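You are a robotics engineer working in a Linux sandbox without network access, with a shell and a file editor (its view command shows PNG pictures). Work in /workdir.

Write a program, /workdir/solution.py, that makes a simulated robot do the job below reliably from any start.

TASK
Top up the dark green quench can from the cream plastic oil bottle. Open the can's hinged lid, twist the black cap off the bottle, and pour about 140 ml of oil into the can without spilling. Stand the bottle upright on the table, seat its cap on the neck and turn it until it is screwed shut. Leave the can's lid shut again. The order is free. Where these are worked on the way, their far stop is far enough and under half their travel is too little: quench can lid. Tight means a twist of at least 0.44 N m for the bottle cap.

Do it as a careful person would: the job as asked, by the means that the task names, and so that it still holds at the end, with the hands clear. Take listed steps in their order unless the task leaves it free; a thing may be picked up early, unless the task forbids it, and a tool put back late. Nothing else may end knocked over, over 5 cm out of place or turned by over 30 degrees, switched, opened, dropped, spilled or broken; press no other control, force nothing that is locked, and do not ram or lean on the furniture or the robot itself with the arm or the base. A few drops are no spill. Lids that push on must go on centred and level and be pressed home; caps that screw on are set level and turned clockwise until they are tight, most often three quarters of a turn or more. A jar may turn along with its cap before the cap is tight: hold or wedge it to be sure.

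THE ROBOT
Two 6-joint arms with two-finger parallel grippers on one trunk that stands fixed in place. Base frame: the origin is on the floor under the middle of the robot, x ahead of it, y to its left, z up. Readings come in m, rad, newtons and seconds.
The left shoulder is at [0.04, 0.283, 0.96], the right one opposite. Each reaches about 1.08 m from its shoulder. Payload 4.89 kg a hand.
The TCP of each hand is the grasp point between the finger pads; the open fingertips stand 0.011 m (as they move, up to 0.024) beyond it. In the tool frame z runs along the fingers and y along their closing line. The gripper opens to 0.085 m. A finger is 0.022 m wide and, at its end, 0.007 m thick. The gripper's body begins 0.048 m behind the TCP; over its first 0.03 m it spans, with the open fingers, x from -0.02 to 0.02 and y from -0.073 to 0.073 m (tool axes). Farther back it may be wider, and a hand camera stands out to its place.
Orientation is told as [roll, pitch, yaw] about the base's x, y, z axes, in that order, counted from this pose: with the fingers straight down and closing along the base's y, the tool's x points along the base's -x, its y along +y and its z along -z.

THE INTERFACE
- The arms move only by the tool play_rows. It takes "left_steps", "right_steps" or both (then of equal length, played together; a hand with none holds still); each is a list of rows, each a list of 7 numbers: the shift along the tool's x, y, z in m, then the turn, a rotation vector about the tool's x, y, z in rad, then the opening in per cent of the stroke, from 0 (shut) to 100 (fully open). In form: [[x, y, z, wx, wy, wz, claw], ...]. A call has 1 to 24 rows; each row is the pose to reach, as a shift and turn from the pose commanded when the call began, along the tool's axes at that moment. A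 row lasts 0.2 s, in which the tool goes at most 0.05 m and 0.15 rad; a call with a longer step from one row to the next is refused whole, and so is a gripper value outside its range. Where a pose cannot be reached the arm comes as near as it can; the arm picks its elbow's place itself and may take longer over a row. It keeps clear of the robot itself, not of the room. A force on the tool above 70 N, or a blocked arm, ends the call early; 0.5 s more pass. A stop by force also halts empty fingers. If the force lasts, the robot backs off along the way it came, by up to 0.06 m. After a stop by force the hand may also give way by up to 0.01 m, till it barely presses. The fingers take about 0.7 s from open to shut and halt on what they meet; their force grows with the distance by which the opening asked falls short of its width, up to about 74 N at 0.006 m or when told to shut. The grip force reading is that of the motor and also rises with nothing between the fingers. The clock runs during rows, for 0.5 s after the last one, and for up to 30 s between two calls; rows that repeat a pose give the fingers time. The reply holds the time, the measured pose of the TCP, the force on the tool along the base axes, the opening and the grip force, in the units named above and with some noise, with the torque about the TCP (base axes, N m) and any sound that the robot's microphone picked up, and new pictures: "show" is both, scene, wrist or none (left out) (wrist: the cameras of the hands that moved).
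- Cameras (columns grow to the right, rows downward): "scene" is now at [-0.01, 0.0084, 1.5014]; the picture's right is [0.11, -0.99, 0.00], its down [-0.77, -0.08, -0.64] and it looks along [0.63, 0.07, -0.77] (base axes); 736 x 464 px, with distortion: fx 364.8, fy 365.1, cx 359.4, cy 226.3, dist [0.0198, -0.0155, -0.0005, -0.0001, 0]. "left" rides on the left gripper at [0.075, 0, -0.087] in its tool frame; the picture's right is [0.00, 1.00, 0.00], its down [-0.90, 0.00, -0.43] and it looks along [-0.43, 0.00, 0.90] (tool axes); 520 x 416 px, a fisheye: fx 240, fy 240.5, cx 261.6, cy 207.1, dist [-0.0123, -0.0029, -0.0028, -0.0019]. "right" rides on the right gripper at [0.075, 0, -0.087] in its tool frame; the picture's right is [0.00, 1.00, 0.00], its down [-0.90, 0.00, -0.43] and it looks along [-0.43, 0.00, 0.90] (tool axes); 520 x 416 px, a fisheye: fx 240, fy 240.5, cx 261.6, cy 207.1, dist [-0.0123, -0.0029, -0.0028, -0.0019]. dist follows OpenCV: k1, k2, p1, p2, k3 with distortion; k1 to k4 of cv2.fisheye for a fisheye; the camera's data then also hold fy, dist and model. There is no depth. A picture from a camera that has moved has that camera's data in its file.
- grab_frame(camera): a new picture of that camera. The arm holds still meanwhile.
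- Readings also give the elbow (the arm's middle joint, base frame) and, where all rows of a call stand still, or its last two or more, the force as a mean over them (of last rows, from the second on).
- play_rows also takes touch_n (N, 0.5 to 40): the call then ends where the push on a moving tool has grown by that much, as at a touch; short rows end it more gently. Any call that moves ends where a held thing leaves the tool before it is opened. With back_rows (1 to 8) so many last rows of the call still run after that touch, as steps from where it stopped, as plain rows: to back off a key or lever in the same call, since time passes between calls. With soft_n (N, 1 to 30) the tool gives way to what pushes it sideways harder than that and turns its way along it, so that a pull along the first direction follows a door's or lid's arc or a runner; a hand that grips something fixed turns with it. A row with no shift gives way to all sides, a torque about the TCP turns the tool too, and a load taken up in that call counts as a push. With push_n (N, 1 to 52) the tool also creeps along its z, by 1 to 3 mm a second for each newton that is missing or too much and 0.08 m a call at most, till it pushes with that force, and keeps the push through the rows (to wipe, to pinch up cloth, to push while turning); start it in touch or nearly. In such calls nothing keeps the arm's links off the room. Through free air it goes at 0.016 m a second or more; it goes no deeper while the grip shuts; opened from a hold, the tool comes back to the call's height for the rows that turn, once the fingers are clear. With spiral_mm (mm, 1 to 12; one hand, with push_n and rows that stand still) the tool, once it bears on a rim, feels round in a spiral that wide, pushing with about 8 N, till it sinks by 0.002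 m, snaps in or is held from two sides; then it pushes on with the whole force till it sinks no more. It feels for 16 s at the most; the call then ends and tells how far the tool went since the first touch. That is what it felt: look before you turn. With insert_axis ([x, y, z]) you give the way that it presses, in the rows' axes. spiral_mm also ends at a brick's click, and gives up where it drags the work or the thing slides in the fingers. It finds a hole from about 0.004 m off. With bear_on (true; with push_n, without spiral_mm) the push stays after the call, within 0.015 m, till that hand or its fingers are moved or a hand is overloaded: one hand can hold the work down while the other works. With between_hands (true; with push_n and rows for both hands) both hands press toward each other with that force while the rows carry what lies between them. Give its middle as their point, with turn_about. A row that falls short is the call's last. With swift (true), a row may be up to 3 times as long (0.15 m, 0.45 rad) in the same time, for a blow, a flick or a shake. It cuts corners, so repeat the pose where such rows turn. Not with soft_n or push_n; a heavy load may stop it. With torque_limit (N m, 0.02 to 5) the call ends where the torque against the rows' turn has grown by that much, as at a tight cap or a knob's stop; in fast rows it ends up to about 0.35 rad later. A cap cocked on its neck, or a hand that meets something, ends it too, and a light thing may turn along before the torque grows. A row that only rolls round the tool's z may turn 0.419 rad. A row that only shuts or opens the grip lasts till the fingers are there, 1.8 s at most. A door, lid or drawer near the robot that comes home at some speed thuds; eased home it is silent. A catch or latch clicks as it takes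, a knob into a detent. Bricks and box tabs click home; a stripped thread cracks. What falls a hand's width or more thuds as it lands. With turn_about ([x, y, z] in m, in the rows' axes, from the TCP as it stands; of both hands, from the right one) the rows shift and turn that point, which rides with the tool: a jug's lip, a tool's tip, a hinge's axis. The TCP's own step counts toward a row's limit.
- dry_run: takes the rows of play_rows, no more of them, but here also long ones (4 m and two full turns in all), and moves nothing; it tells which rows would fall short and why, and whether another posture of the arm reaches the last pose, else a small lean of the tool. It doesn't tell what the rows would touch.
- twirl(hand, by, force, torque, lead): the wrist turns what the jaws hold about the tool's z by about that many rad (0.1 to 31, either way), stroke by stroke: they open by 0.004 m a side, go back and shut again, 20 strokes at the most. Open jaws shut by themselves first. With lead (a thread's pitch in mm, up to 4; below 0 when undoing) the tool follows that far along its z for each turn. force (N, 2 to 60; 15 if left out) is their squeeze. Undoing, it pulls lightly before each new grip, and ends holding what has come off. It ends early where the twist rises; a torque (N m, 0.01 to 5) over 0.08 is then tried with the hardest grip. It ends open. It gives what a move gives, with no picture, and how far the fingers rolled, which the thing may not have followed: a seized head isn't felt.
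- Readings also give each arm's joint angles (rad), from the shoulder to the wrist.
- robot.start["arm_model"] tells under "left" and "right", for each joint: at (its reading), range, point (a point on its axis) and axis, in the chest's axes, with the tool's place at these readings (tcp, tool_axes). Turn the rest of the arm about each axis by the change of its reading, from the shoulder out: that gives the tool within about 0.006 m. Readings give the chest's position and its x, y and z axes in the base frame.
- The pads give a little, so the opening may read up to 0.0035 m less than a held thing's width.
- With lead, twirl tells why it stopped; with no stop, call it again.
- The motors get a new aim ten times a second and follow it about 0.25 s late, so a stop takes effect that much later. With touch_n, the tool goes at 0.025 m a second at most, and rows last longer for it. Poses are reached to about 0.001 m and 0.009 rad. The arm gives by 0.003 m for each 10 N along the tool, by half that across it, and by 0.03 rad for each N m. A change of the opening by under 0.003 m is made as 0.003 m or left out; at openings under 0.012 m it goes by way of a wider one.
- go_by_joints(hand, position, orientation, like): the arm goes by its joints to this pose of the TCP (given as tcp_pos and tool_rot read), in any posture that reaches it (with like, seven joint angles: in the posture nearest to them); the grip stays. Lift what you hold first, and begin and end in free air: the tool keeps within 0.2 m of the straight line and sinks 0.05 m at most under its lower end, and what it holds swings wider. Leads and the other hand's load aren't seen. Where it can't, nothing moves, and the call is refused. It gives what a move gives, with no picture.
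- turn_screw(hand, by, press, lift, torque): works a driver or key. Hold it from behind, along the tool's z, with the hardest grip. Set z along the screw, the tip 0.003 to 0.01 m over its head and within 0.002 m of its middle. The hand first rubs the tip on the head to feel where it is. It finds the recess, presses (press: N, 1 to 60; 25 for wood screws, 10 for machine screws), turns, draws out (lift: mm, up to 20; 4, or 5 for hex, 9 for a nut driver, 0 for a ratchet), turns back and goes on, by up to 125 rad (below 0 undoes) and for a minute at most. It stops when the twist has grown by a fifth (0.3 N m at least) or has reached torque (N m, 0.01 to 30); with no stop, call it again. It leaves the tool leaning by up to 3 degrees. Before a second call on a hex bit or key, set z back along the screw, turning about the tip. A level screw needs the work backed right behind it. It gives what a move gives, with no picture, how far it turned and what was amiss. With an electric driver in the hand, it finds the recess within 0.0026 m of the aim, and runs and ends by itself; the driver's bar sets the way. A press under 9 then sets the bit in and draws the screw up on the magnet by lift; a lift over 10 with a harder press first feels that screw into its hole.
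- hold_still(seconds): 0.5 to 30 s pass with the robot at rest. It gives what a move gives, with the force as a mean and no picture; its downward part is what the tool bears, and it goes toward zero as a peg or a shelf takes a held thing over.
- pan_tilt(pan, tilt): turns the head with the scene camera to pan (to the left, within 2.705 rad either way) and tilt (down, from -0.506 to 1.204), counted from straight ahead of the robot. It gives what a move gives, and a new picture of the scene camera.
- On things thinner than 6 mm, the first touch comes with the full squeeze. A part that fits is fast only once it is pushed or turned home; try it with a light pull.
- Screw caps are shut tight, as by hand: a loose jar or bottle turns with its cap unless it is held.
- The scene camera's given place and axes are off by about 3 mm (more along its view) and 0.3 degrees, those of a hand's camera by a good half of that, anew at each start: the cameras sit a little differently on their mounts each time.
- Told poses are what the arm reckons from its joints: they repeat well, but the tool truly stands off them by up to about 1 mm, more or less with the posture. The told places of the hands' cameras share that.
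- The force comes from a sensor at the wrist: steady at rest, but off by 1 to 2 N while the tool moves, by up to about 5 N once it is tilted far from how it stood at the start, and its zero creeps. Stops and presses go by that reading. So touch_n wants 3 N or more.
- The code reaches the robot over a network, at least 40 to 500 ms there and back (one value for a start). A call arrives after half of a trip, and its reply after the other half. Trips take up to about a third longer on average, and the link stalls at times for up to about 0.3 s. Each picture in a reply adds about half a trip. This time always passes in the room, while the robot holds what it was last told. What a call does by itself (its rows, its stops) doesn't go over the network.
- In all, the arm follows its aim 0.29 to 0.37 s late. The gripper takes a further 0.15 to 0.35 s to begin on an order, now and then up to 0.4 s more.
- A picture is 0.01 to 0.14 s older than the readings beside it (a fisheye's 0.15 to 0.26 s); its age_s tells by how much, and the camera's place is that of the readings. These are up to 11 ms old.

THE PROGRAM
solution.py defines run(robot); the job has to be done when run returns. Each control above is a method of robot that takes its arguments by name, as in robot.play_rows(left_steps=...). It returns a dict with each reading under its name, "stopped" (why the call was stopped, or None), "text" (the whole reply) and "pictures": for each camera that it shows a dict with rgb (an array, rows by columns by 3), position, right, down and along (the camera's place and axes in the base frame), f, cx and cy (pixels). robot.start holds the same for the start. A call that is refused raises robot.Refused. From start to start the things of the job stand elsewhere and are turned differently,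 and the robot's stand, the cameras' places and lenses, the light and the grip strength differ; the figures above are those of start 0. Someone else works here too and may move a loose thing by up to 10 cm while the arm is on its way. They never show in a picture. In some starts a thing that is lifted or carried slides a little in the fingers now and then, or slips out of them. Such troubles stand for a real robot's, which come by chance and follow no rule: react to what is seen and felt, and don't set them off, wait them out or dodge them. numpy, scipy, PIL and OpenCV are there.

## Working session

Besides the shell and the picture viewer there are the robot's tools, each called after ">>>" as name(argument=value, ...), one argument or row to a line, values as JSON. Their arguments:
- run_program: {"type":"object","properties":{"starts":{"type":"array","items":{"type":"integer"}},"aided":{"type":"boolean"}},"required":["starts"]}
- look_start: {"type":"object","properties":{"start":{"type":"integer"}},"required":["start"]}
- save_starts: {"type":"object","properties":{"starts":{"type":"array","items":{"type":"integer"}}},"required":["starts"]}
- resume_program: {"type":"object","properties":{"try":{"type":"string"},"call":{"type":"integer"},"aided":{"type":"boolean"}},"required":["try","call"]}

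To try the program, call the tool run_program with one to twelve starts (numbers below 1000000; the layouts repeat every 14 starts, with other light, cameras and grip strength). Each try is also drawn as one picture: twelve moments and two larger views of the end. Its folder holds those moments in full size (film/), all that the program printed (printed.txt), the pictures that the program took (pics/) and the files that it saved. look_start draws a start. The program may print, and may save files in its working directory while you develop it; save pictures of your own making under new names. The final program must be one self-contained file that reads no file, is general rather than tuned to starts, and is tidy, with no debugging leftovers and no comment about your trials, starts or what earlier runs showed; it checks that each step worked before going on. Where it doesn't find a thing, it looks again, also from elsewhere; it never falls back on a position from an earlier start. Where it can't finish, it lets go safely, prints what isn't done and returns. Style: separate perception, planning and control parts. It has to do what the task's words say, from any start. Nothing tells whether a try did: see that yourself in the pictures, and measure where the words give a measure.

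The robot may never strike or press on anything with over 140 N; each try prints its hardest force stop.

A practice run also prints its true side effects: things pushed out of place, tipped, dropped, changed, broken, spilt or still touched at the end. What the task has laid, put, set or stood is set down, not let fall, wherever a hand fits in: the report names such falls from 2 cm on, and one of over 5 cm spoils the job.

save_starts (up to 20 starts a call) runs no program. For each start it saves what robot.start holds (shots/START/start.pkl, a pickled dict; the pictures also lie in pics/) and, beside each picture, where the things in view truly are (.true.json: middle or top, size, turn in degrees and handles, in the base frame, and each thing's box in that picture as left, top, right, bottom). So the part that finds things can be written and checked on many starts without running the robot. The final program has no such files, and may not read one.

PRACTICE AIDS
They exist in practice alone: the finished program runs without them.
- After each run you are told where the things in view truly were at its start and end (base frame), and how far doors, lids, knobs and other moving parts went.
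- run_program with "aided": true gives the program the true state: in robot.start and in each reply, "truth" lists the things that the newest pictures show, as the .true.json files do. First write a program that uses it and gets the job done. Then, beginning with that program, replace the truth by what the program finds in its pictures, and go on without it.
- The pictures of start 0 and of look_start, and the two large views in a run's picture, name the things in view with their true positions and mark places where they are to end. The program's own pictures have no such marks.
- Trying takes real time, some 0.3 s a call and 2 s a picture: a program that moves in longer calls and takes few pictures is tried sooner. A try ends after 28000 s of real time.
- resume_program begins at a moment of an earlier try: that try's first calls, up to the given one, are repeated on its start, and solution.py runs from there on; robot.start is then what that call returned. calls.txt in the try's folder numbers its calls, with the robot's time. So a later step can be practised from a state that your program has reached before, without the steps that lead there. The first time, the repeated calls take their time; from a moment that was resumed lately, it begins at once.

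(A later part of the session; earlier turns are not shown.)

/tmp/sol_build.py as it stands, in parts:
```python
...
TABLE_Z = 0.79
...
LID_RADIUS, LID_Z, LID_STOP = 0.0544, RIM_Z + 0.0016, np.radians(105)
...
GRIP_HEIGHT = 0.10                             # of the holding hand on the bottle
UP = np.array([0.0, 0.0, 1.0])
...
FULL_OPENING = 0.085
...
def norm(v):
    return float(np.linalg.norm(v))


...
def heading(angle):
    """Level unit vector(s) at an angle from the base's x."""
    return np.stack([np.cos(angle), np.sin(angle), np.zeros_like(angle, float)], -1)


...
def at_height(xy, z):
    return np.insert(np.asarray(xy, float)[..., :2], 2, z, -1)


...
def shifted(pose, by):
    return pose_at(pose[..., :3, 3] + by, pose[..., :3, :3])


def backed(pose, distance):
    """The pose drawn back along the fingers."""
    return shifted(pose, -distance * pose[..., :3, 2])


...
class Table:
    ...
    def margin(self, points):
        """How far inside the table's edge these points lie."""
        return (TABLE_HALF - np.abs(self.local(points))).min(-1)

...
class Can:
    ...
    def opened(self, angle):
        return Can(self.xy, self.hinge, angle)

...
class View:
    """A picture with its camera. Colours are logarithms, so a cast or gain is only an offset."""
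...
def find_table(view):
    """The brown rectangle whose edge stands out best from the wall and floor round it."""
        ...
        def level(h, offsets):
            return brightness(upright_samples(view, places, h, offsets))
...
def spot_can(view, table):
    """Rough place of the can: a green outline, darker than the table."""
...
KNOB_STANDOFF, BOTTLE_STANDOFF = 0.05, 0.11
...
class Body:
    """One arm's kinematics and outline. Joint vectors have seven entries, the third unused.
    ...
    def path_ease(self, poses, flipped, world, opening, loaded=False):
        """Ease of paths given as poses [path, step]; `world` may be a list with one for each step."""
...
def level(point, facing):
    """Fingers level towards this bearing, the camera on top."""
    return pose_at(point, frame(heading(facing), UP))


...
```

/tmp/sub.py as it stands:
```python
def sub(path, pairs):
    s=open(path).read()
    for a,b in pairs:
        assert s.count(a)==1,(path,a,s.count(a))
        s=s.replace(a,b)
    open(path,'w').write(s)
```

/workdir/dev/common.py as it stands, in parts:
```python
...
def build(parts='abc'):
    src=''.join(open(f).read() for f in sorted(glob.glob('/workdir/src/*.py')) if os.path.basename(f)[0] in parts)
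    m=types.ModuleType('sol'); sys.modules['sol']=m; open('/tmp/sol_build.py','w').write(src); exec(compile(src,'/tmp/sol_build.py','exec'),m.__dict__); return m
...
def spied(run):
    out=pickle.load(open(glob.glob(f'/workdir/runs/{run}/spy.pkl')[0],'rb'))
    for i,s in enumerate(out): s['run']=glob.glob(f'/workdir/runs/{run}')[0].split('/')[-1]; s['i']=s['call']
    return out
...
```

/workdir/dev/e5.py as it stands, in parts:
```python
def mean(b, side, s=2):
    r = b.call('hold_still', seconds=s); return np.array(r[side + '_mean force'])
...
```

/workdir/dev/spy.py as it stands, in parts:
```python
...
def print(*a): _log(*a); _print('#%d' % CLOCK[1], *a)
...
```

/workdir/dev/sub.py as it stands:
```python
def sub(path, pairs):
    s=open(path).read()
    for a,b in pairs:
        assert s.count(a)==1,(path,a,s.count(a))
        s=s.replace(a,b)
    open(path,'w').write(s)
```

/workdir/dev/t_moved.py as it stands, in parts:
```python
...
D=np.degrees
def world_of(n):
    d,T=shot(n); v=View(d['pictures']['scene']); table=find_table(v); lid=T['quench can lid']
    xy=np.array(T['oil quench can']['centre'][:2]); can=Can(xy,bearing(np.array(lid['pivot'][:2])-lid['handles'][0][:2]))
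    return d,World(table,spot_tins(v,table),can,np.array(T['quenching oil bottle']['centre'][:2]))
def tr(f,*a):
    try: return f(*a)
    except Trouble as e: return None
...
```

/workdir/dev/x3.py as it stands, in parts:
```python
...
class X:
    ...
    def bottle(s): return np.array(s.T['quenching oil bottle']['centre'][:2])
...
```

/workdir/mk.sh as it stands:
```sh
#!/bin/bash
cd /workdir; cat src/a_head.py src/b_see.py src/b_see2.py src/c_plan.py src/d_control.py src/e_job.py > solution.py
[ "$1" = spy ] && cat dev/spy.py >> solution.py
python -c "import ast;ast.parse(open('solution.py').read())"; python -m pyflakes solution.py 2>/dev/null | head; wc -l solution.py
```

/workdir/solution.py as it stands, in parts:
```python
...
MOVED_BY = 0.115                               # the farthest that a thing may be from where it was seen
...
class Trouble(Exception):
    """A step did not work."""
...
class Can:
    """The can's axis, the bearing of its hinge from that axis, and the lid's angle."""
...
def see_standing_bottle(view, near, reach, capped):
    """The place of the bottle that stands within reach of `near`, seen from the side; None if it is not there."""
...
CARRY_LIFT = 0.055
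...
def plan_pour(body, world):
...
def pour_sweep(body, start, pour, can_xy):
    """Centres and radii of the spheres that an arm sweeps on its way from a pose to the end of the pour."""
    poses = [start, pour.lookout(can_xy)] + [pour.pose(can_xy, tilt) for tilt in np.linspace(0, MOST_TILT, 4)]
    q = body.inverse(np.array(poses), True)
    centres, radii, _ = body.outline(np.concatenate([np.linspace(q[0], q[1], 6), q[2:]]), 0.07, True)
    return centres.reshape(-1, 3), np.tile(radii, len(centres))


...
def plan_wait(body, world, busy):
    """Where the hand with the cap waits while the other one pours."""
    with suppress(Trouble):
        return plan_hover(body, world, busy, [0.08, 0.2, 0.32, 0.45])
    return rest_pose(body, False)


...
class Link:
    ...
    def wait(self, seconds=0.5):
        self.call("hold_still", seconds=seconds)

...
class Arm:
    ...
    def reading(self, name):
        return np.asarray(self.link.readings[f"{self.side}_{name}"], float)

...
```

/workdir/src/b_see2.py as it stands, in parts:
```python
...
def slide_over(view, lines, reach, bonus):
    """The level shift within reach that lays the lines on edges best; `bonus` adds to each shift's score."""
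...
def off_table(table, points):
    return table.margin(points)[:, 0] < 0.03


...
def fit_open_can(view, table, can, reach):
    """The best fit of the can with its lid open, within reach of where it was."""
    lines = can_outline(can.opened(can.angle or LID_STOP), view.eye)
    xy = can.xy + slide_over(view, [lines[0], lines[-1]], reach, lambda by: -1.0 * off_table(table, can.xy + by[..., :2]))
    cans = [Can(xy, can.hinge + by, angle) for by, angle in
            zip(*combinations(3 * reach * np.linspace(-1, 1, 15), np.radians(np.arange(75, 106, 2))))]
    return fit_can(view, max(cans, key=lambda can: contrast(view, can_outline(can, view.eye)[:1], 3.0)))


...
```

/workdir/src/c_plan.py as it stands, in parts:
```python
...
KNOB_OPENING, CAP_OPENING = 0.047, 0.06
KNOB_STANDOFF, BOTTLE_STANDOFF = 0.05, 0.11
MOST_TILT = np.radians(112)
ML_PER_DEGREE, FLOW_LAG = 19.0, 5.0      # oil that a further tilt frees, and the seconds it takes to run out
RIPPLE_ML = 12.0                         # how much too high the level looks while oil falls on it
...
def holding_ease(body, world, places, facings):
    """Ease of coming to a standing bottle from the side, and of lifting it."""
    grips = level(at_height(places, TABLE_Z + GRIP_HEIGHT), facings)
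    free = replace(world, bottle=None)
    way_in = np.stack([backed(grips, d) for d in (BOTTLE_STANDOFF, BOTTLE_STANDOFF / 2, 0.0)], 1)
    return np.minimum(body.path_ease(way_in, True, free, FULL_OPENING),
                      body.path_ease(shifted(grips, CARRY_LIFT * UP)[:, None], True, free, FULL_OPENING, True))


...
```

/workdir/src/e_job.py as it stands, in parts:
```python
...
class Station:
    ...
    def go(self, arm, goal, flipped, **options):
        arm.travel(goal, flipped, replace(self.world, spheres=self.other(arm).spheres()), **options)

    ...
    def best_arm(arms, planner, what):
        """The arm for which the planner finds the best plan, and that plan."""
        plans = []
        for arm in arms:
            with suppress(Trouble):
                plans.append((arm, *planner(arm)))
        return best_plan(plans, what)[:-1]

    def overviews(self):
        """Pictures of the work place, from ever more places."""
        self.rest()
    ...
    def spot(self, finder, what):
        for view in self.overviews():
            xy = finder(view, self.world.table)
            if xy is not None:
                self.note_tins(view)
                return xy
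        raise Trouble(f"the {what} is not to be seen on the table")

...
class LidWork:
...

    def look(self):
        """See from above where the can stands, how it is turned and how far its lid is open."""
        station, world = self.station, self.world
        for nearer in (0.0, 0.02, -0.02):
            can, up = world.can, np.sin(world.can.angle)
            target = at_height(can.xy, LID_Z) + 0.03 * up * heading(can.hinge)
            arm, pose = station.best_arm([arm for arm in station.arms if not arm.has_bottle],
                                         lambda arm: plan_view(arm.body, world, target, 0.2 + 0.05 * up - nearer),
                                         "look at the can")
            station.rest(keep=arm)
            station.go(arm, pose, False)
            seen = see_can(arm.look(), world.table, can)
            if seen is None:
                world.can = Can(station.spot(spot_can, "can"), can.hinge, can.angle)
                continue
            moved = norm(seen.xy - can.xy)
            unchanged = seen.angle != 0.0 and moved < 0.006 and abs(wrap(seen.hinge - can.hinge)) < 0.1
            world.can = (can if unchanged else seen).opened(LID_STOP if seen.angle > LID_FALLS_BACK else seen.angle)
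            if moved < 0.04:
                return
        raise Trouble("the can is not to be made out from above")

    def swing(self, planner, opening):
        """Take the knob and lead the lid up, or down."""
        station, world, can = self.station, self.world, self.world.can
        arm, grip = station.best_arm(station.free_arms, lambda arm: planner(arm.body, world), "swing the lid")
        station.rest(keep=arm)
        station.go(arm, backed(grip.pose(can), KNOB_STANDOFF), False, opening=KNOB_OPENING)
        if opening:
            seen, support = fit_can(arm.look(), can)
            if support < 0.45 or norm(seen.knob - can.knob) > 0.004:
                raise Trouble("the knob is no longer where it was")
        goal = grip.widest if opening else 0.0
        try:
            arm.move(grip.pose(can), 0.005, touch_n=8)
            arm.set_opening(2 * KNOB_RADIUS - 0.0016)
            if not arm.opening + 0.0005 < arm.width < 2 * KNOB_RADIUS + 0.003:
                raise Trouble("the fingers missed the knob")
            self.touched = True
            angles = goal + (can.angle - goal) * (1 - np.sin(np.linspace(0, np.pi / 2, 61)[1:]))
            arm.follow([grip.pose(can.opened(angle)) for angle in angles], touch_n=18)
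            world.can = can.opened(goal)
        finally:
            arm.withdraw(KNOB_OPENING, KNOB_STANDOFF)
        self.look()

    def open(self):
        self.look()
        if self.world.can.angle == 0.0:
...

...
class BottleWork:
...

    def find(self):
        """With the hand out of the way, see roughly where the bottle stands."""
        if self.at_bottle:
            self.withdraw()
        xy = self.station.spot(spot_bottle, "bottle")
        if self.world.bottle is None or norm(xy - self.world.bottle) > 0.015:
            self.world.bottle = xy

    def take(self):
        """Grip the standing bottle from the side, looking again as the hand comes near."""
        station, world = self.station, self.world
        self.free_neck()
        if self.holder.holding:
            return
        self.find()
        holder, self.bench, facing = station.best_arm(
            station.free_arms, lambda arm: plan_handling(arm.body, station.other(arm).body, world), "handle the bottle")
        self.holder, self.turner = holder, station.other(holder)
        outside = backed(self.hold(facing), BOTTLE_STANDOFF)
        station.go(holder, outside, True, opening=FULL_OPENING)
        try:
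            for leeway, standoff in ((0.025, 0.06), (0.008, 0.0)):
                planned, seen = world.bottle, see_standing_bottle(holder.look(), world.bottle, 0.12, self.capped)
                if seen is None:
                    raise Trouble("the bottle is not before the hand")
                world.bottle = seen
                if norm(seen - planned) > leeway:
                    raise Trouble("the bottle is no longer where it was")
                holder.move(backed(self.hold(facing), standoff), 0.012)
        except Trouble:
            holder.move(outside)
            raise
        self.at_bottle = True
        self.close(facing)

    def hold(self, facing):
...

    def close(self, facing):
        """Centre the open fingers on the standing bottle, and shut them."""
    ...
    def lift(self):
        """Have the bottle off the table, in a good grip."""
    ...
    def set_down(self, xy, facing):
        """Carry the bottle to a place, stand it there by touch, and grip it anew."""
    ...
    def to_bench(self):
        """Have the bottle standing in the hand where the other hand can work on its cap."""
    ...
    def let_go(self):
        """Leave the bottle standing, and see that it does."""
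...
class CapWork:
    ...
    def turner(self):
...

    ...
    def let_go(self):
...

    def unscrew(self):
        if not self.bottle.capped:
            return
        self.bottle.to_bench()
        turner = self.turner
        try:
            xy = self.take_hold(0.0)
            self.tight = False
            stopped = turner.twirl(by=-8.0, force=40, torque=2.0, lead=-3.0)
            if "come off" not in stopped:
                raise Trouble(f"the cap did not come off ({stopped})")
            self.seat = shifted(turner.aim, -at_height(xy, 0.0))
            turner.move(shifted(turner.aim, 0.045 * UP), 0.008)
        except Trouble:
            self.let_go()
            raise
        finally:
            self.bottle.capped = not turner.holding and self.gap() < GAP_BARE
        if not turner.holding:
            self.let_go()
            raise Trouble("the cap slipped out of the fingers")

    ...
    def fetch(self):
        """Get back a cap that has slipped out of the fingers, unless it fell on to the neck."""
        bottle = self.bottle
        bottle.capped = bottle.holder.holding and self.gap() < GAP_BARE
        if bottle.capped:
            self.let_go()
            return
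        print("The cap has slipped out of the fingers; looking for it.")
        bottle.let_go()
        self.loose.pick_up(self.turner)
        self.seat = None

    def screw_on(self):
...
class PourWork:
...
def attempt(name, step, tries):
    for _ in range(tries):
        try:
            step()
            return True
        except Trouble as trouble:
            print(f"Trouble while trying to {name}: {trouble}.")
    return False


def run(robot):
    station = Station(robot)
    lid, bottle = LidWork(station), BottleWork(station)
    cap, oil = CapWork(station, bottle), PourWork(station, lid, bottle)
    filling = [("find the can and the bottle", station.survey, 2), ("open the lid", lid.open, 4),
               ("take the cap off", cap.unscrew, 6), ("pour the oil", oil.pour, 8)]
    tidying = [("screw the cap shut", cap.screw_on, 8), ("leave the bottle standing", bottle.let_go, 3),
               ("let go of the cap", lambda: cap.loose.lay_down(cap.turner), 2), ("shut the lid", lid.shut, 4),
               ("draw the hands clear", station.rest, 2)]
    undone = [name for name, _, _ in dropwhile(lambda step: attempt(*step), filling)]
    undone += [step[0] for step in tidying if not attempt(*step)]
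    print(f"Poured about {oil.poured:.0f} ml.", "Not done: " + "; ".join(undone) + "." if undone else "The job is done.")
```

```bash
cd /workdir/dev; cat > t_over.py <<'EOF'
from t_moved import *
rng=np.random.default_rng(1); o={'left':'right','right':'left'}
for n in range(14):
    d,w=world_of(n); B={s:Body(s,d) for s in ('left','right')}; row=[]
    for k in range(3):
        b=w.bottle
        if k:
          for _ in range(100):
            b=w.bottle+rng.uniform(.05,.1)*heading(rng.uniform(0,7))[:2]
            if norm(b-w.can.xy)>.12 and w.table.margin(b)>.06 and all(norm(b-t)>.1 for t in w.tins): break
        wo=replace(w,bottle=b,can=w.can.opened(LID_STOP))
        ps=[(s,x) for s,x in ((s,tr(plan_handling,B[s],B[o[s]],wo)) for s in B) if x]
        s,(bench,facing,_)=max(ps,key=lambda p:p[1][-1])
        out=backed(level(at_height(b,TABLE_Z+GRIP_HEIGHT),facing),BOTTLE_STANDOFF)
        row.append((s[0],round(D(facing)),[round(float(B[s].path_ease(shifted(out,u*UP)[None,None],True,wo,FULL_OPENING)[0]),2) for u in (0,.16)]))
    print(n,row,flush=True)
EOF
python t_over.py; cat > t_spotcan.py <<'EOF'
from common import *
S=build(); errs=[]
for run in sorted(glob.glob('/workdir/runs/025_*'))+sorted(glob.glob('/workdir/runs/019_*')):
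    ss=[s for s in spied(run.split('/')[-1]) if s['side']=='scene']; t=S.find_table(S.View(ss[0]['pic']))
    for s in ss[1:]:
        xy=S.spot_can(S.View(s['pic']),t); print(s['run'],s['call'],s['T']['quench can lid']['now'],None if xy is None else (1000*(xy-s['T']['oil quench can']['centre'][:2])).round())
EOF
python t_spotcan.py
```

```text
0 [('r', 40, [1.0, 1.0]), ('r', 40, [1.0, 1.0]), ('r', 30, [1.0, 1.0])]
1 [('r', 40, [1.0, 1.0]), ('r', 50, [1.0, 1.0]), ('r', 50, [1.0, 1.0])]
2 [('r', 10, [1.0, 1.0]), ('r', 15, [1.0, 1.0]), ('r', -15, [0.6, 0.6])]
3 [('r', 30, [1.0, 1.0]), ('r', 40, [1.0, 1.0]), ('r', 30, [1.0, 1.0])]
4 [('r', 25, [1.0, 1.0]), ('r', 15, [1.0, 1.0]), ('r', -15, [1.0, 1.0])]
5 [('r', 50, [1.0, 1.0]), ('r', 50, [1.0, 1.0]), ('r', 50, [1.0, 1.0])]
6 [('r', 40, [1.0, 1.0]), ('r', 40, [1.0, 1.0]), ('r', 40, [1.0, 1.0])]
7 [('r', 40, [1.0, 1.0]), ('l', -40, [1.0, 1.0]), ('l', -30, [1.0, 1.0])]
8 [('l', -40, [1.0, 1.0]), ('l', -30, [1.0, 1.0]), ('l', -40, [1.0, 1.0])]
9 [('r', 50, [1.0, 1.0]), ('r', 40, [1.0, 1.0]), ('r', 40, [1.0, 1.0])]
10 [('r', 40, [1.0, 1.0]), ('r', 40, [1.0, 1.0]), ('r', 40, [1.0, 1.0])]
11 [('r', 40, [1.0, 1.0]), ('r', 40, [1.0, 1.0]), ('r', 40, [1.0, 1.0])]
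12 [('l', -30, [1.0, 1.0]), ('r', 40, [1.0, 1.0]), ('r', 40, [1.0, 1.0])]
13 [('l', -30, [1.0, 1.0]), ('l', -40, [1.0, 1.0]), ('l', -40, [1.0, 1.0])]
025_start25 27 94.6 [ 0. -1.]
025_start3 27 94.9 [-8.  5.]
025_start35 30 95.5 [-7. -1.]
025_start36 25 105.0 [-5.  4.]
025_start37 29 105.0 [ 0. -4.]
025_start37 157 105.0 [ 0. -4.]
025_start37 201 105.0 [ 4. -6.]
025_start38 29 105.0 [ 9. -2.]
025_start39 27 95.3 [-10.  -3.]
025_start40 27 105.0 [-4.  4.]
025_start41 25 105.0 [0. 1.]
025_start42 25 105.0 [-4. -0.]
025_start43 25 105.0 [-11.  14.]
025_start44 27 105.0 [20. -3.]
019_start25 27 94.8 [-0. -1.]
019_start28 25 105.0 [1. 2.]
019_start29 25 105.0 [1. 1.]
019_start30 27 105.0 [-1.  5.]
019_start31 27 94.9 [-5.  0.]
019_start32 25 105.0 [-11.   3.]
019_start33 25 105.0 [-9.  7.]
019_start34 29 105.0 [4. 1.]
```

```bash
cd /workdir; rm -rf src_bak3; cp -r src src_bak3; cat > /tmp/p.py <<'EOF'
import sys; sys.path.insert(0,'/workdir/dev')
from sub import sub
sub('/workdir/src/c_plan.py',[
("""KNOB_STANDOFF, BOTTLE_STANDOFF = 0.05, 0.11
""","""KNOB_STANDOFF, BOTTLE_STANDOFF = 0.05, 0.11
OVERLOOK = 0.16                          # so much higher, the hand passes over the bottle wherever it stands
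"""),
("""    way_in = np.stack([backed(grips, d) for d in (BOTTLE_STANDOFF, BOTTLE_STANDOFF / 2, 0.0)], 1)
""","""    outside = backed(grips, BOTTLE_STANDOFF)
    way_in = np.stack([shifted(outside, OVERLOOK * UP), outside, backed(grips, BOTTLE_STANDOFF / 2), grips], 1)
"""),
])
sub('/workdir/src/e_job.py',[
('''    def look(self):
        """See from above where the can stands''','''    def find(self):
        """With the hands out of the way, see roughly where the can stands."""
        can, xy = self.world.can, self.station.spot(spot_can, "can")
        if norm(xy - can.xy) > 0.03:
            self.world.can = Can(xy, can.hinge, can.angle)

    def look(self):
        """See from above where the can stands'''),
("""                world.can = Can(station.spot(spot_can, "can"), can.hinge, can.angle)
""","""                self.find()
"""),
('''    def take(self):
''','''    def sight(self, leeway):
        """Whether the hand's camera finds the standing bottle. It is trouble if that has been moved."""
        planned = self.world.bottle
        seen = see_standing_bottle(self.holder.look(), planned, MOVED_BY, self.capped)
        if seen is None:
            return False
        self.world.bottle = seen
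        if norm(seen - planned) > leeway:
            raise Trouble("the bottle is no longer where it was")
        return True

    def take(self):
'''),
("""        outside = backed(self.hold(facing), BOTTLE_STANDOFF)
        station.go(holder, outside, True, opening=FULL_OPENING)
        try:
            for leeway, standoff in ((0.025, 0.06), (0.008, 0.0)):
                planned, seen = world.bottle, see_standing_bottle(holder.look(), world.bottle, 0.12, self.capped)
                if seen is None:
                    raise Trouble("the bottle is not before the hand")
                world.bottle = seen
                if norm(seen - planned) > leeway:
                    raise Trouble("the bottle is no longer where it was")
""","""        outside = backed(self.hold(facing), BOTTLE_STANDOFF)
        station.go(holder, shifted(outside, OVERLOOK * UP), True, opening=FULL_OPENING)
        self.sight(0.025)
        station.go(holder, outside, True)
        try:
            for leeway, standoff in ((0.025, 0.06), (0.008, 0.0)):
                if not self.sight(leeway):
                    raise Trouble("the bottle is not before the hand")
"""),
("""            bottle.to_bench()
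            self.lid.look()
""","""            bottle.let_go()
            self.lid.find()
            self.lid.open()
"""),
("""            return
        self.look()
        if self.world.can.angle != 0.0:
            self.swing(plan_closing, False)""","""            return
        with suppress(Trouble):
            self.find()
        self.look()
        if self.world.can.angle != 0.0:
            self.swing(plan_closing, False)"""),
])
EOF
python /tmp/p.py; sed -i 's/^    if MODE\[0\] == 0 and _first(.pour.)/    if MODE[0] == 0 and _first("pour")/' dev/x_moved.py; ./mk.sh spy; cat dev/x_moved.py >> solution.py
```

```text
2038 solution.py
```

>>> run_program(
  starts=[46,48,51,53,54,55,56,57],
  aided=true,
)

```text
start 46: the program ran to its end; ended at 603 s after 322 calls; force stops 0; side effects: none; picture: runs/028_start46/film.png
truly, at the start (base frame, m): quench can lid middle [0.736, -0.297, 0.976], turned to -0.0 degrees (shut 0.0, open 105.0); quenching oil bottle middle [0.708, -0.113, 0.889], turned 161.0 degrees; oil quench can middle [0.736, -0.295, 0.88], turned 11.0 degrees; welding table top [0.723, 0.01, 0.79], turned -90.0 degrees; bottle cap middle [0.708, -0.113, 0.983], turned 161.0 degrees
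truly, at the end (base frame, m): quench can lid middle [0.763, -0.309, 0.976], turned to -0.0 degrees (shut 0.0, open 105.0); quenching oil bottle middle [0.635, -0.078, 0.889], turned 176.0 degrees; oil quench can middle [0.762, -0.307, 0.88], turned 13.0 degrees; welding table top [0.723, 0.01, 0.79], turned -90.0 degrees
truly, parts that move: quench can lid turns from 0 (shut) to 105 (open) degrees: -0 at the start, -0 to 105 on the way, -0 at the end
#4 HOOK can before look [ 825. -267.]
#28 HOOK bottle [ 793.  -121.3]
#37 Trouble while trying to take the cap off: the bottle is no longer where it was.
#92 HOOK can before pour [ 803.8 -272.6]
#101 Trouble while trying to pour the oil: the can is no longer where it was.
#236 lost weight 31 g, gauge 139 ml
#322 Poured about 139 ml. The job is done.

start 48: the program ran to its end; ended at 674 s after 291 calls; force stops 0; side effects: none; picture: runs/028_start48/film.png
truly, at the start (base frame, m): quench can lid middle [0.889, -0.145, 0.976], turned to -0.0 degrees (shut 0.0, open 105.0); quenching oil bottle middle [0.542, 0.04, 0.889], turned -13.0 degrees; oil quench can middle [0.891, -0.146, 0.88], turned -131.0 degrees; welding table top [0.772, -0.04, 0.79], turned -90.0 degrees; bottle cap middle [0.542, 0.04, 0.983], turned -13.0 degrees
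truly, at the end (base frame, m): quench can lid middle [0.89, -0.145, 0.976], turned to -0.0 degrees (shut 0.0, open 105.0); quenching oil bottle middle [0.54, 0.038, 0.889], turned -12.0 degrees; oil quench can middle [0.891, -0.146, 0.88], turned -131.0 degrees; welding table top [0.772, -0.04, 0.79], turned -90.0 degrees
truly, parts that move: quench can lid turns from 0 (shut) to 105 (open) degrees: -0 at the start, -0 to 105 on the way, -0 at the end
#4 HOOK can before look [ 980.2 -189.5]
#32 HOOK bottle [604.3  95.8]
#41 Trouble while trying to take the cap off: the bottle is no longer where it was.
#78 HOOK can before pour [ 950.8 -124.1]
#86 Trouble while trying to pour the oil: the can is no longer where it was.
#201 lost weight 143 g, gauge 134 ml
#291 Poured about 134 ml. The job is done.

start 51: the program ran to its end; ended at 656 s after 302 calls; force stops 0; side effects: none; picture: runs/028_start51/film.png
truly, at the start (base frame, m): quench can lid middle [0.853, -0.069, 0.976], turned to -0.0 degrees (shut 0.0, open 105.0); quenching oil bottle middle [0.584, 0.104, 0.889], turned 169.0 degrees; oil quench can middle [0.852, -0.067, 0.88], turned 45.0 degrees; welding table top [0.772, -0.04, 0.79], turned -90.0 degrees; bottle cap middle [0.584, 0.104, 0.983], turned 169.0 degrees
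truly, at the end (base frame, m): quench can lid middle [0.852, -0.066, 0.976], turned to -0.0 degrees (shut 0.0, open 105.0); quenching oil bottle middle [0.582, 0.101, 0.889], turned 155.0 degrees; oil quench can middle [0.851, -0.065, 0.88], turned 45.0 degrees; welding table top [0.772, -0.04, 0.79], turned -90.0 degrees
truly, parts that move: quench can lid turns from 0 (shut) to 105 (open) degrees: -0 at the start, -0 to 105 on the way, -0 at the end
#4 HOOK can before look [962.9 -56.9]
#32 HOOK bottle [573.7 179.7]
#41 Trouble while trying to take the cap off: the bottle is no longer where it was.
#78 HOOK can before pour [ 824.8 -127.5]
#89 Trouble while trying to pour the oil: the can is no longer where it was.
#210 lost weight 163 g, gauge 134 ml
#302 Poured about 134 ml. The job is done.

start 53: the program ran to its end; ended at 503 s after 252 calls; force stops 0; side effects: none; picture: runs/028_start53/film.png
truly, at the start (base frame, m): quench can lid middle [0.835, -0.259, 0.976], turned to -0.0 degrees (shut 0.0, open 105.0); quenching oil bottle middle [0.724, 0.148, 0.889], turned 157.0 degrees; oil quench can middle [0.837, -0.259, 0.88], turned -94.0 degrees; welding table top [0.823, -0.04, 0.79], turned -90.0 degrees; bottle cap middle [0.724, 0.148, 0.983], turned 157.0 degrees
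truly, at the end (base frame, m): quench can lid middle [0.835, -0.259, 0.976], turned to -0.0 degrees (shut 0.0, open 105.0); quenching oil bottle middle [0.724, 0.147, 0.889], turned 144.0 degrees; oil quench can middle [0.837, -0.259, 0.88], turned -94.0 degrees; welding table top [0.823, -0.04, 0.79], turned -90.0 degrees
truly, parts that move: quench can lid turns from 0 (shut) to 105 (open) degrees: -0 at the start, -0 to 95.1 on the way, -0 at the end
#7 HOOK can before swing True [ 827.4 -177.6]
#10 Trouble while trying to open the lid: the knob is no longer where it was.
#36 HOOK bottle [790.5 200.7]
#45 Trouble while trying to take the cap off: the bottle is no longer where it was.
#149 lost weight -20 g, gauge 134 ml
#222 HOOK can before swing False [ 800.  -171.3]
#230 Trouble while trying to shut the lid: the fingers missed the knob.
#252 Poured about 134 ml. The job is done.

start 54: the program ran to its end; ended at 629 s after 286 calls; force stops 0; side effects: none; picture: runs/028_start54/film.png
truly, at the start (base frame, m): quench can lid middle [0.748, -0.262, 0.976], turned to -0.0 degrees (shut 0.0, open 105.0); quenching oil bottle middle [0.625, 0.066, 0.889], turned 54.0 degrees; oil quench can middle [0.748, -0.26, 0.88], turned 4.0 degrees; welding table top [0.823, 0.01, 0.79], turned -90.0 degrees; bottle cap middle [0.625, 0.066, 0.983], turned 54.0 degrees
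truly, at the end (base frame, m): quench can lid middle [0.748, -0.262, 0.976], turned to -0.0 degrees (shut 0.0, open 105.0); quenching oil bottle middle [0.627, 0.067, 0.889], turned 46.0 degrees; oil quench can middle [0.748, -0.26, 0.88], turned 4.0 degrees; welding table top [0.823, 0.01, 0.79], turned -90.0 degrees; bottle cap middle [0.627, 0.067, 0.983], turned 106.0 degrees
truly, parts that move: quench can lid turns from 0 (shut) to 105 (open) degrees: -0 at the start, -0 to 105 on the way, -0 at the end
#4 HOOK can before look [ 781.7 -196. ]
#29 HOOK bottle [700.7  99. ]
#38 Trouble while trying to take the cap off: the bottle is no longer where it was.
#79 HOOK can before pour [ 749.1 -190.3]
#88 Trouble while trying to pour the oil: the can is no longer where it was.
#196 lost weight 143 g, gauge 138 ml
#286 Poured about 138 ml. The job is done.

start 55: the program ran to its end; ended at 525 s after 289 calls; force stops 0; side effects: none; picture: runs/028_start55/film.png
truly, at the start (base frame, m): quench can lid middle [0.571, -0.185, 0.976], turned to -0.0 degrees (shut 0.0, open 105.0); quenching oil bottle middle [0.583, 0.057, 0.889], turned 110.0 degrees; oil quench can middle [0.571, -0.187, 0.88], turned -170.0 degrees; welding table top [0.773, 0.01, 0.79], turned -90.0 degrees; bottle cap middle [0.583, 0.057, 0.983], turned 110.0 degrees
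truly, at the end (base frame, m): quench can lid middle [0.572, -0.185, 0.976], turned to -0.0 degrees (shut 0.0, open 105.0); quenching oil bottle middle [0.579, 0.06, 0.889], turned 104.0 degrees; oil quench can middle [0.572, -0.187, 0.88], turned -169.0 degrees; welding table top [0.773, 0.01, 0.79], turned -90.0 degrees; bottle cap middle [0.579, 0.06, 0.984], turned 165.0 degrees
truly, parts that move: quench can lid turns from 0 (shut) to 105 (open) degrees: -0 at the start, -0 to 105 on the way, -0 at the end
#4 HOOK can before look [ 582.7 -123.6]
#28 HOOK bottle [622.2 145.4]
#37 Trouble while trying to take the cap off: the bottle is no longer where it was.
#78 HOOK can before pour [ 604.8 -137.5]
#87 Trouble while trying to pour the oil: the can is no longer where it was.
#199 lost weight 183 g, gauge 143 ml
#289 Poured about 143 ml. The job is done.

start 56: the program ran to its end; ended at 528 s after 284 calls; force stops 0; side effects: none; picture: runs/028_start56/film.png
truly, at the start (base frame, m): quench can lid middle [0.589, -0.124, 0.976], turned to -0.0 degrees (shut 0.0, open 105.0); quenching oil bottle middle [0.659, 0.325, 0.889], turned -168.0 degrees; oil quench can middle [0.59, -0.126, 0.88], turned -156.0 degrees; welding table top [0.773, 0.01, 0.79], turned -90.0 degrees; bottle cap middle [0.659, 0.325, 0.983], turned -168.0 degrees
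truly, at the end (base frame, m): quench can lid middle [0.589, -0.124, 0.976], turned to -0.0 degrees (shut 0.0, open 105.0); quenching oil bottle middle [0.657, 0.324, 0.889], turned -167.0 degrees; oil quench can middle [0.59, -0.126, 0.88], turned -156.0 degrees; welding table top [0.773, 0.01, 0.79], turned -90.0 degrees; bottle cap middle [0.657, 0.324, 0.983], turned -110.0 degrees
truly, parts that move: quench can lid turns from 0 (shut) to 105 (open) degrees: -0 at the start, -0 to 105 on the way, -0 at the end
#4 HOOK can before look [ 640.3 -205.8]
#28 HOOK bottle [743.  276.1]
#37 Trouble while trying to take the cap off: the bottle is no longer where it was.
#74 HOOK can before pour [644.4 -94.9]
#82 Trouble while trying to pour the oil: the can is no longer where it was.
#197 lost weight 71 g, gauge 132 ml
#284 Poured about 132 ml. The job is done.

start 57: the program ran to its end; ended at 543 s after 299 calls; force stops 0; side effects: none; picture: runs/028_start57/film.png
truly, at the start (base frame, m): quench can lid middle [0.792, -0.243, 0.976], turned to -0.0 degrees (shut 0.0, open 105.0); quenching oil bottle middle [0.67, 0.146, 0.889], turned -51.0 degrees; oil quench can middle [0.792, -0.245, 0.88], turned -170.0 degrees; welding table top [0.823, 0.01, 0.79], turned -90.0 degrees; bottle cap middle [0.67, 0.146, 0.983], turned -51.0 degrees
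truly, at the end (base frame, m): quench can lid middle [0.792, -0.243, 0.976], turned to -0.0 degrees (shut 0.0, open 105.0); quenching oil bottle middle [0.666, 0.144, 0.889], turned -51.0 degrees; oil quench can middle [0.792, -0.245, 0.88], turned -170.0 degrees; welding table top [0.823, 0.01, 0.79], turned -90.0 degrees
truly, parts that move: quench can lid turns from 0 (shut) to 105 (open) degrees: -0 at the start, -0 to 105 on the way, -0 at the end
#4 HOOK can before look [ 857.9 -216.5]
#29 HOOK bottle [725.7 121.2]
#34 Trouble while trying to take the cap off: the bottle is no longer where it was.
#71 HOOK can before pour [ 762.4 -180.2]
#79 Trouble while trying to pour the oil: the can is no longer where it was.
#212 lost weight 92 g, gauge 133 ml
#299 Poured about 133 ml. The job is done.
```

```bash
cd /workdir; cat > /tmp/p.py <<'EOF'
import sys; sys.path.insert(0,'/workdir/dev')
from sub import sub
sub('/workdir/src/e_job.py',[
("""        except Trouble as trouble:
            print(f"Trouble while""","""        except (Trouble, ValueError) as trouble:
            print(f"Trouble while"""),
("""    print(f"Poured about {oil.poured:.0f} ml.", "Not done: " + "; ".join(undone) + "." if undone else "The job is done.")
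""","""    print(f"Poured about {oil.poured:.0f} ml.")
    print(f"Not done: {'; '.join(undone)}." if undone else "The job is done.")
"""),
])
sub('/workdir/src/b_see2.py',[
("""    xy = can.xy + slide_over(view, [lines[0], lines[-1]], reach, lambda by: -1.0 * off_table(table, can.xy + by[..., :2]))
""","""    xy = can.xy + slide_over(view, [lines[0], lines[-1]], reach,
                             lambda by: -1.0 * off_table(table, can.xy + by[..., :2]))
"""),
])
EOF
python /tmp/p.py; ./mk.sh; awk 'length>120{print FILENAME": "FNR": "length}' solution.py; python -m pycodestyle --max-line-length=120 solution.py 2>&1 | head -20; python -m pyflakes solution.py
cat > dev/x_weigh.py <<'EOF'


def _mean(b):
    b.station.link.wait(0.5); v = []
    for _ in range(3): b.station.link.wait(1.0); v.append(b.holder.reading('ft_force')[2])
    return np.mean(v)
def _weigh(b):
    out = []
    for _ in range(2):
        b.lift(); h = b.holder; up = _mean(b); close = b.close; got = []
        b.close = lambda f: (got.append(_mean(b)), close(f))
        b.set_down(*b.stand); del b.close; out.append(got[0] - up)
    return np.array(out) / 9.81e-3
_pour = PourWork.pour
def _p(self):
    b = self.bottle; w = self.world
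    if not hasattr(self, 'w0'):
        self.way, _ = plan_pour(b.holder.body, w)
        self.station.go(b.turner, plan_wait(b.turner.body, w, pour_sweep(b.holder.body, shifted(b.holder.aim, CARRY_LIFT * UP), self.way, w.can.xy)), False)
        self.w0 = _weigh(b)
    _pour(self); b.to_bench(); w1 = _weigh(b)
    print('WEIGH before', self.w0, 'after', w1, 'lost %.0f g gauge %.0f ml' % (self.w0.mean() - w1.mean(), self.poured))
PourWork.pour = _p
EOF
./mk.sh spy; cat dev/x_weigh.py >> solution.py
```

```text
1974 solution.py
python3.13: No module named pycodestyle
2040 solution.py
python3.13: No module named pyflakes
```

>>> run_program(
  starts=[58,59,60,61,62,63,64,65,66,67,68,69],
  aided=true,
)

```text
start 58: the program ran to its end; ended at 619 s after 349 calls; force stops 0; side effects: none; picture: runs/029_start58/film.png
truly, at the start (base frame, m): quench can lid middle [0.806, -0.16, 0.976], turned to -0.0 degrees (shut 0.0, open 105.0); quenching oil bottle middle [0.786, 0.111, 0.889], turned 83.0 degrees; oil quench can middle [0.804, -0.159, 0.88], turned 69.0 degrees; welding table top [0.822, -0.083, 0.79], turned -45.0 degrees
truly, at the end (base frame, m): quench can lid middle [0.806, -0.16, 0.976], turned to -0.0 degrees (shut 0.0, open 105.0); quenching oil bottle middle [0.712, 0.066, 0.889], turned 115.0 degrees; oil quench can middle [0.804, -0.159, 0.88], turned 69.0 degrees; welding table top [0.822, -0.083, 0.79], turned -45.0 degrees
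truly, parts that move: quench can lid turns from 0 (shut) to 105 (open) degrees: -0 at the start, -0 to 105 on the way, -0 at the end
#137 The bottle has slid in the fingers; gripping it anew.
#278 WEIGH before [448.5 411.1] after [285.4 312.6] lost 131 g gauge 138 ml
#349 Poured about 138 ml.
#349 The job is done.

start 59: the program ran to its end; ended at 572 s after 313 calls; force stops 0; side effects: none; picture: runs/029_start59/film.png
truly, at the start (base frame, m): quench can lid middle [0.805, -0.194, 0.976], turned to -0.0 degrees (shut 0.0, open 105.0); quenching oil bottle middle [0.709, 0.07, 0.889], turned 27.0 degrees; oil quench can middle [0.807, -0.194, 0.88], turned -87.0 degrees; bottle cap middle [0.709, 0.07, 0.983], turned 27.0 degrees
truly, at the end (base frame, m): quench can lid middle [0.805, -0.194, 0.976], turned to -0.0 degrees (shut 0.0, open 105.0); quenching oil bottle middle [0.7, 0.068, 0.889], turned 16.0 degrees; oil quench can middle [0.807, -0.194, 0.88], turned -87.0 degrees; welding table top [0.723, 0.06, 0.79], turned -90.0 degrees
truly, parts that move: quench can lid turns from 0 (shut) to 105 (open) degrees: -0 at the start, -0 to 94.9 on the way, -0 at the end
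#241 WEIGH before [353.4 346.6] after [329.6 214.1] lost 78 g gauge 138 ml
#313 Poured about 138 ml.
#313 The job is done.

start 60: the program ran to its end; ended at 580 s after 329 calls; force stops 0; side effects: none; picture: runs/029_start60/film.png
truly, at the start (base frame, m): quench can lid middle [0.736, -0.297, 0.976], turned to -0.0 degrees (shut 0.0, open 105.0); quenching oil bottle middle [0.708, -0.113, 0.889], turned 161.0 degrees; oil quench can middle [0.736, -0.295, 0.88], turned 11.0 degrees; welding table top [0.723, 0.01, 0.79], turned -90.0 degrees; bottle cap middle [0.708, -0.113, 0.983], turned 161.0 degrees
truly, at the end (base frame, m): quench can lid middle [0.736, -0.297, 0.976], turned to -0.0 degrees (shut 0.0, open 105.0); quenching oil bottle middle [0.671, -0.043, 0.889], turned -165.0 degrees; oil quench can middle [0.736, -0.295, 0.88], turned 11.0 degrees; welding table top [0.723, 0.01, 0.79], turned -90.0 degrees
truly, parts that move: quench can lid turns from 0 (shut) to 105 (open) degrees: -0 at the start, -0 to 105 on the way, -0 at the end
#261 WEIGH before [353.4 441.7] after [302.4 258.2] lost 117 g gauge 138 ml
#329 Poured about 138 ml.
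#329 The job is done.

start 61: the program ran to its end; ended at 567 s after 311 calls; force stops 0; side effects: none; picture: runs/029_start61/film.png
truly, at the start (base frame, m): quench can lid middle [0.734, -0.261, 0.976], turned to -0.0 degrees (shut 0.0, open 105.0); quenching oil bottle middle [0.519, 0.108, 0.889], turned 33.0 degrees; oil quench can middle [0.735, -0.263, 0.88], turned -163.0 degrees; welding table top [0.723, 0.01, 0.79], turned -90.0 degrees; bottle cap middle [0.519, 0.108, 0.983], turned 33.0 degrees
truly, at the end (base frame, m): quench can lid middle [0.734, -0.262, 0.976], turned to -0.0 degrees (shut 0.0, open 105.0); quenching oil bottle middle [0.51, 0.108, 0.889], turned 35.0 degrees; oil quench can middle [0.734, -0.264, 0.88], turned -164.0 degrees; welding table top [0.723, 0.01, 0.79], turned -90.0 degrees; bottle cap middle [0.51, 0.108, 0.984], turned 91.0 degrees
truly, parts that move: quench can lid turns from 0 (shut) to 105 (open) degrees: -0 at the start, -0 to 105 on the way, -0 at the end
#240 WEIGH before [451.9 434.9] after [339.8 309.2] lost 119 g gauge 134 ml
#311 Poured about 134 ml.
#311 The job is done.

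start 62: the program ran to its end; ended at 671 s after 313 calls; force stops 0; side effects: none; picture: runs/029_start62/film.png
truly, at the start (base frame, m): quench can lid middle [0.889, -0.145, 0.976], turned to -0.0 degrees (shut 0.0, open 105.0); quenching oil bottle middle [0.542, 0.04, 0.889], turned -13.0 degrees; oil quench can middle [0.891, -0.146, 0.88], turned -131.0 degrees; welding table top [0.772, -0.04, 0.79], turned -90.0 degrees; bottle cap middle [0.542, 0.04, 0.983], turned -13.0 degrees
truly, at the end (base frame, m): quench can lid middle [0.889, -0.145, 0.976], turned to -0.0 degrees (shut 0.0, open 105.0); quenching oil bottle middle [0.528, 0.041, 0.889], turned -12.0 degrees; oil quench can middle [0.891, -0.146, 0.88], turned -131.0 degrees; welding table top [0.772, -0.04, 0.79], turned -90.0 degrees
truly, parts that move: quench can lid turns from 0 (shut) to 105 (open) degrees: -0 at the start, -0 to 105 on the way, -0 at the end
#241 WEIGH before [421.3 404.3] after [339.8 237.9] lost 124 g gauge 132 ml
#313 Poured about 132 ml.
#313 The job is done.

start 63: the program ran to its end; ended at 702 s after 409 calls; force stops 0; side effects: none; picture: runs/029_start63/film.png
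truly, at the start (base frame, m): quench can lid middle [0.829, -0.263, 0.976], turned to -0.0 degrees (shut 0.0, open 105.0); quenching oil bottle middle [0.701, 0.049, 0.889], turned -127.0 degrees; oil quench can middle [0.831, -0.262, 0.88], turned -70.0 degrees; welding table top [0.823, -0.24, 0.79], turned -90.0 degrees; bottle cap middle [0.701, 0.049, 0.983], turned -127.0 degrees
truly, at the end (base frame, m): quench can lid middle [0.829, -0.263, 0.976], turned to -0.0 degrees (shut 0.0, open 105.0); quenching oil bottle middle [0.694, 0.053, 0.889], turned -125.0 degrees; oil quench can middle [0.831, -0.262, 0.88], turned -70.0 degrees; welding table top [0.823, -0.24, 0.79], turned -90.0 degrees
truly, parts that move: quench can lid turns from 0 (shut) to 105 (open) degrees: -0 at the start, -0 to 94.9 on the way, -0 at the end
#144 Trouble while trying to pour the oil: the bottle has slid in the fingers.
#167 Trouble while trying to pour the oil: the bottle has slid in the fingers.
#190 Trouble while trying to pour the oil: the bottle has slid in the fingers.
#195 Trouble while trying to pour the oil: the bottle has slid in the fingers.
#273 The bottle has slid in the fingers; gripping it anew.
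#336 WEIGH before [424.7 448.5] after [288.8 295.6] lost 144 g gauge 146 ml
#409 Poured about 146 ml.
#409 The job is done.

start 64: the program ran to its end; ended at 559 s after 325 calls; force stops 0; side effects: none; picture: runs/029_start64/film.png
truly, at the start (base frame, m): quench can lid middle [0.579, -0.275, 0.976], turned to -0.0 degrees (shut 0.0, open 105.0); quenching oil bottle middle [0.543, -0.001, 0.889], turned 134.0 degrees; oil quench can middle [0.579, -0.277, 0.88], turned 178.0 degrees; welding table top [0.723, -0.04, 0.79], turned -90.0 degrees; bottle cap middle [0.543, -0.001, 0.983], turned 134.0 degrees
truly, at the end (base frame, m): quench can lid middle [0.579, -0.275, 0.976], turned to -0.0 degrees (shut 0.0, open 105.0); quenching oil bottle middle [0.535, 0.005, 0.889], turned 125.0 degrees; oil quench can middle [0.579, -0.277, 0.88], turned 179.0 degrees; welding table top [0.723, -0.04, 0.79], turned -90.0 degrees; bottle cap middle [0.535, 0.005, 0.983], turned -171.0 degrees
truly, parts that move: quench can lid turns from 0 (shut) to 105 (open) degrees: -0 at the start, -0 to 105 on the way, -0 at the end
#117 The bottle has slid in the fingers; gripping it anew.
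#254 WEIGH before [445.1 431.5] after [363.6 377.2] lost 68 g gauge 145 ml
#325 Poured about 145 ml.
#325 The job is done.

start 65: the program ran to its end; ended at 752 s after 337 calls; force stops 0; side effects: none; picture: runs/029_start65/film.png
truly, at the start (base frame, m): quench can lid middle [0.853, -0.069, 0.976], turned to -0.0 degrees (shut 0.0, open 105.0); quenching oil bottle middle [0.584, 0.104, 0.889], turned 169.0 degrees; oil quench can middle [0.852, -0.067, 0.88], turned 45.0 degrees; welding table top [0.772, -0.04, 0.79], turned -90.0 degrees; bottle cap middle [0.584, 0.104, 0.983], turned 169.0 degrees
truly, at the end (base frame, m): quench can lid middle [0.856, -0.07, 0.976], turned to -0.0 degrees (shut 0.0, open 105.0); quenching oil bottle middle [0.577, 0.104, 0.889], turned 155.0 degrees; oil quench can middle [0.855, -0.068, 0.88], turned 46.0 degrees; welding table top [0.772, -0.04, 0.79], turned -90.0 degrees
truly, parts that move: quench can lid turns from 0 (shut) to 105 (open) degrees: -0 at the start, -0 to 105 on the way, -0 at the end
#263 WEIGH before [431.5 363.6] after [316.  319.4] lost 80 g gauge 138 ml
#337 Poured about 138 ml.
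#337 The job is done.

start 66: the program ran to its end; ended at 580 s after 321 calls; force stops 0; side effects: none; picture: runs/029_start66/film.png
truly, at the start (base frame, m): quench can lid middle [0.877, -0.239, 0.976], turned to -0.0 degrees (shut 0.0, open 105.0); quenching oil bottle middle [0.536, -0.051, 0.889], turned -10.0 degrees; oil quench can middle [0.875, -0.238, 0.88], turned 74.0 degrees; welding table top [0.723, 0.01, 0.79], turned -90.0 degrees; bottle cap middle [0.536, -0.051, 0.983], turned -10.0 degrees
truly, at the end (base frame, m): quench can lid middle [0.877, -0.239, 0.976], turned to -0.0 degrees (shut 0.0, open 105.0); quenching oil bottle middle [0.525, -0.045, 0.889], turned -5.0 degrees; oil quench can middle [0.875, -0.238, 0.88], turned 74.0 degrees; welding table top [0.723, 0.01, 0.79], turned -90.0 degrees
truly, parts that move: quench can lid turns from 0 (shut) to 105 (open) degrees: -0 at the start, -0 to 105 on the way, -0 at the end
#246 WEIGH before [451.9 485.9] after [333.  356.8] lost 124 g gauge 137 ml
#321 Poured about 137 ml.
#321 The job is done.

start 67: the program ran to its end; ended at 558 s after 316 calls; force stops 0; side effects: none; picture: runs/029_start67/film.png
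truly, at the start (base frame, m): quench can lid middle [0.835, -0.259, 0.976], turned to -0.0 degrees (shut 0.0, open 105.0); quenching oil bottle middle [0.724, 0.148, 0.889], turned 157.0 degrees; oil quench can middle [0.837, -0.259, 0.88], turned -94.0 degrees; welding table top [0.823, -0.04, 0.79], turned -90.0 degrees; bottle cap middle [0.724, 0.148, 0.983], turned 157.0 degrees
truly, at the end (base frame, m): quench can lid middle [0.835, -0.259, 0.976], turned to -0.0 degrees (shut 0.0, open 105.0); quenching oil bottle middle [0.716, 0.148, 0.889], turned 153.0 degrees; oil quench can middle [0.837, -0.259, 0.88], turned -94.0 degrees; welding table top [0.823, -0.04, 0.79], turned -90.0 degrees
truly, parts that move: quench can lid turns from 0 (shut) to 105 (open) degrees: -0 at the start, -0 to 95.4 on the way, -0 at the end
#245 WEIGH before [350.  346.6] after [251.4 227.7] lost 109 g gauge 138 ml
#316 Poured about 138 ml.
#316 The job is done.

start 68: the program ran to its end; ended at 595 s after 317 calls; force stops 0; side effects: none; picture: runs/029_start68/film.png
truly, at the start (base frame, m): quench can lid middle [0.748, -0.262, 0.976], turned to -0.0 degrees (shut 0.0, open 105.0); quenching oil bottle middle [0.625, 0.066, 0.889], turned 54.0 degrees; oil quench can middle [0.748, -0.26, 0.88], turned 4.0 degrees; welding table top [0.823, 0.01, 0.79], turned -90.0 degrees; bottle cap middle [0.625, 0.066, 0.983], turned 54.0 degrees
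truly, at the end (base frame, m): quench can lid middle [0.748, -0.262, 0.976], turned to -0.0 degrees (shut 0.0, open 105.0); quenching oil bottle middle [0.617, 0.072, 0.889], turned 45.0 degrees; oil quench can middle [0.748, -0.26, 0.88], turned 4.0 degrees; welding table top [0.823, 0.01, 0.79], turned -90.0 degrees; bottle cap middle [0.617, 0.072, 0.983], turned 107.0 degrees
truly, parts that move: quench can lid turns from 0 (shut) to 105 (open) degrees: -0 at the start, -0 to 105 on the way, -0 at the end
#241 WEIGH before [492.7 455.3] after [312.6 343.2] lost 146 g gauge 138 ml
#317 Poured about 138 ml.
#317 The job is done.

start 69: the program ran to its end; ended at 619 s after 310 calls; force stops 0; side effects: none; picture: runs/029_start69/film.png
truly, at the start (base frame, m): quench can lid middle [0.571, -0.185, 0.976], turned to -0.0 degrees (shut 0.0, open 105.0); quenching oil bottle middle [0.583, 0.057, 0.889], turned 110.0 degrees; oil quench can middle [0.571, -0.187, 0.88], turned -170.0 degrees; welding table top [0.773, 0.01, 0.79], turned -90.0 degrees; bottle cap middle [0.583, 0.057, 0.983], turned 110.0 degrees
truly, at the end (base frame, m): quench can lid middle [0.571, -0.185, 0.976], turned to -0.0 degrees (shut 0.0, open 105.0); quenching oil bottle middle [0.571, 0.06, 0.889], turned 105.0 degrees; oil quench can middle [0.571, -0.187, 0.88], turned -170.0 degrees; welding table top [0.773, 0.01, 0.79], turned -90.0 degrees; bottle cap middle [0.571, 0.06, 0.983], turned 169.0 degrees
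truly, parts that move: quench can lid turns from 0 (shut) to 105 (open) degrees: -0 at the start, -0 to 105 on the way, -0 at the end
#240 WEIGH before [390.8 475.7] after [319.4 265. ] lost 141 g gauge 145 ml
#310 Poured about 145 ml.
#310 The job is done.
```

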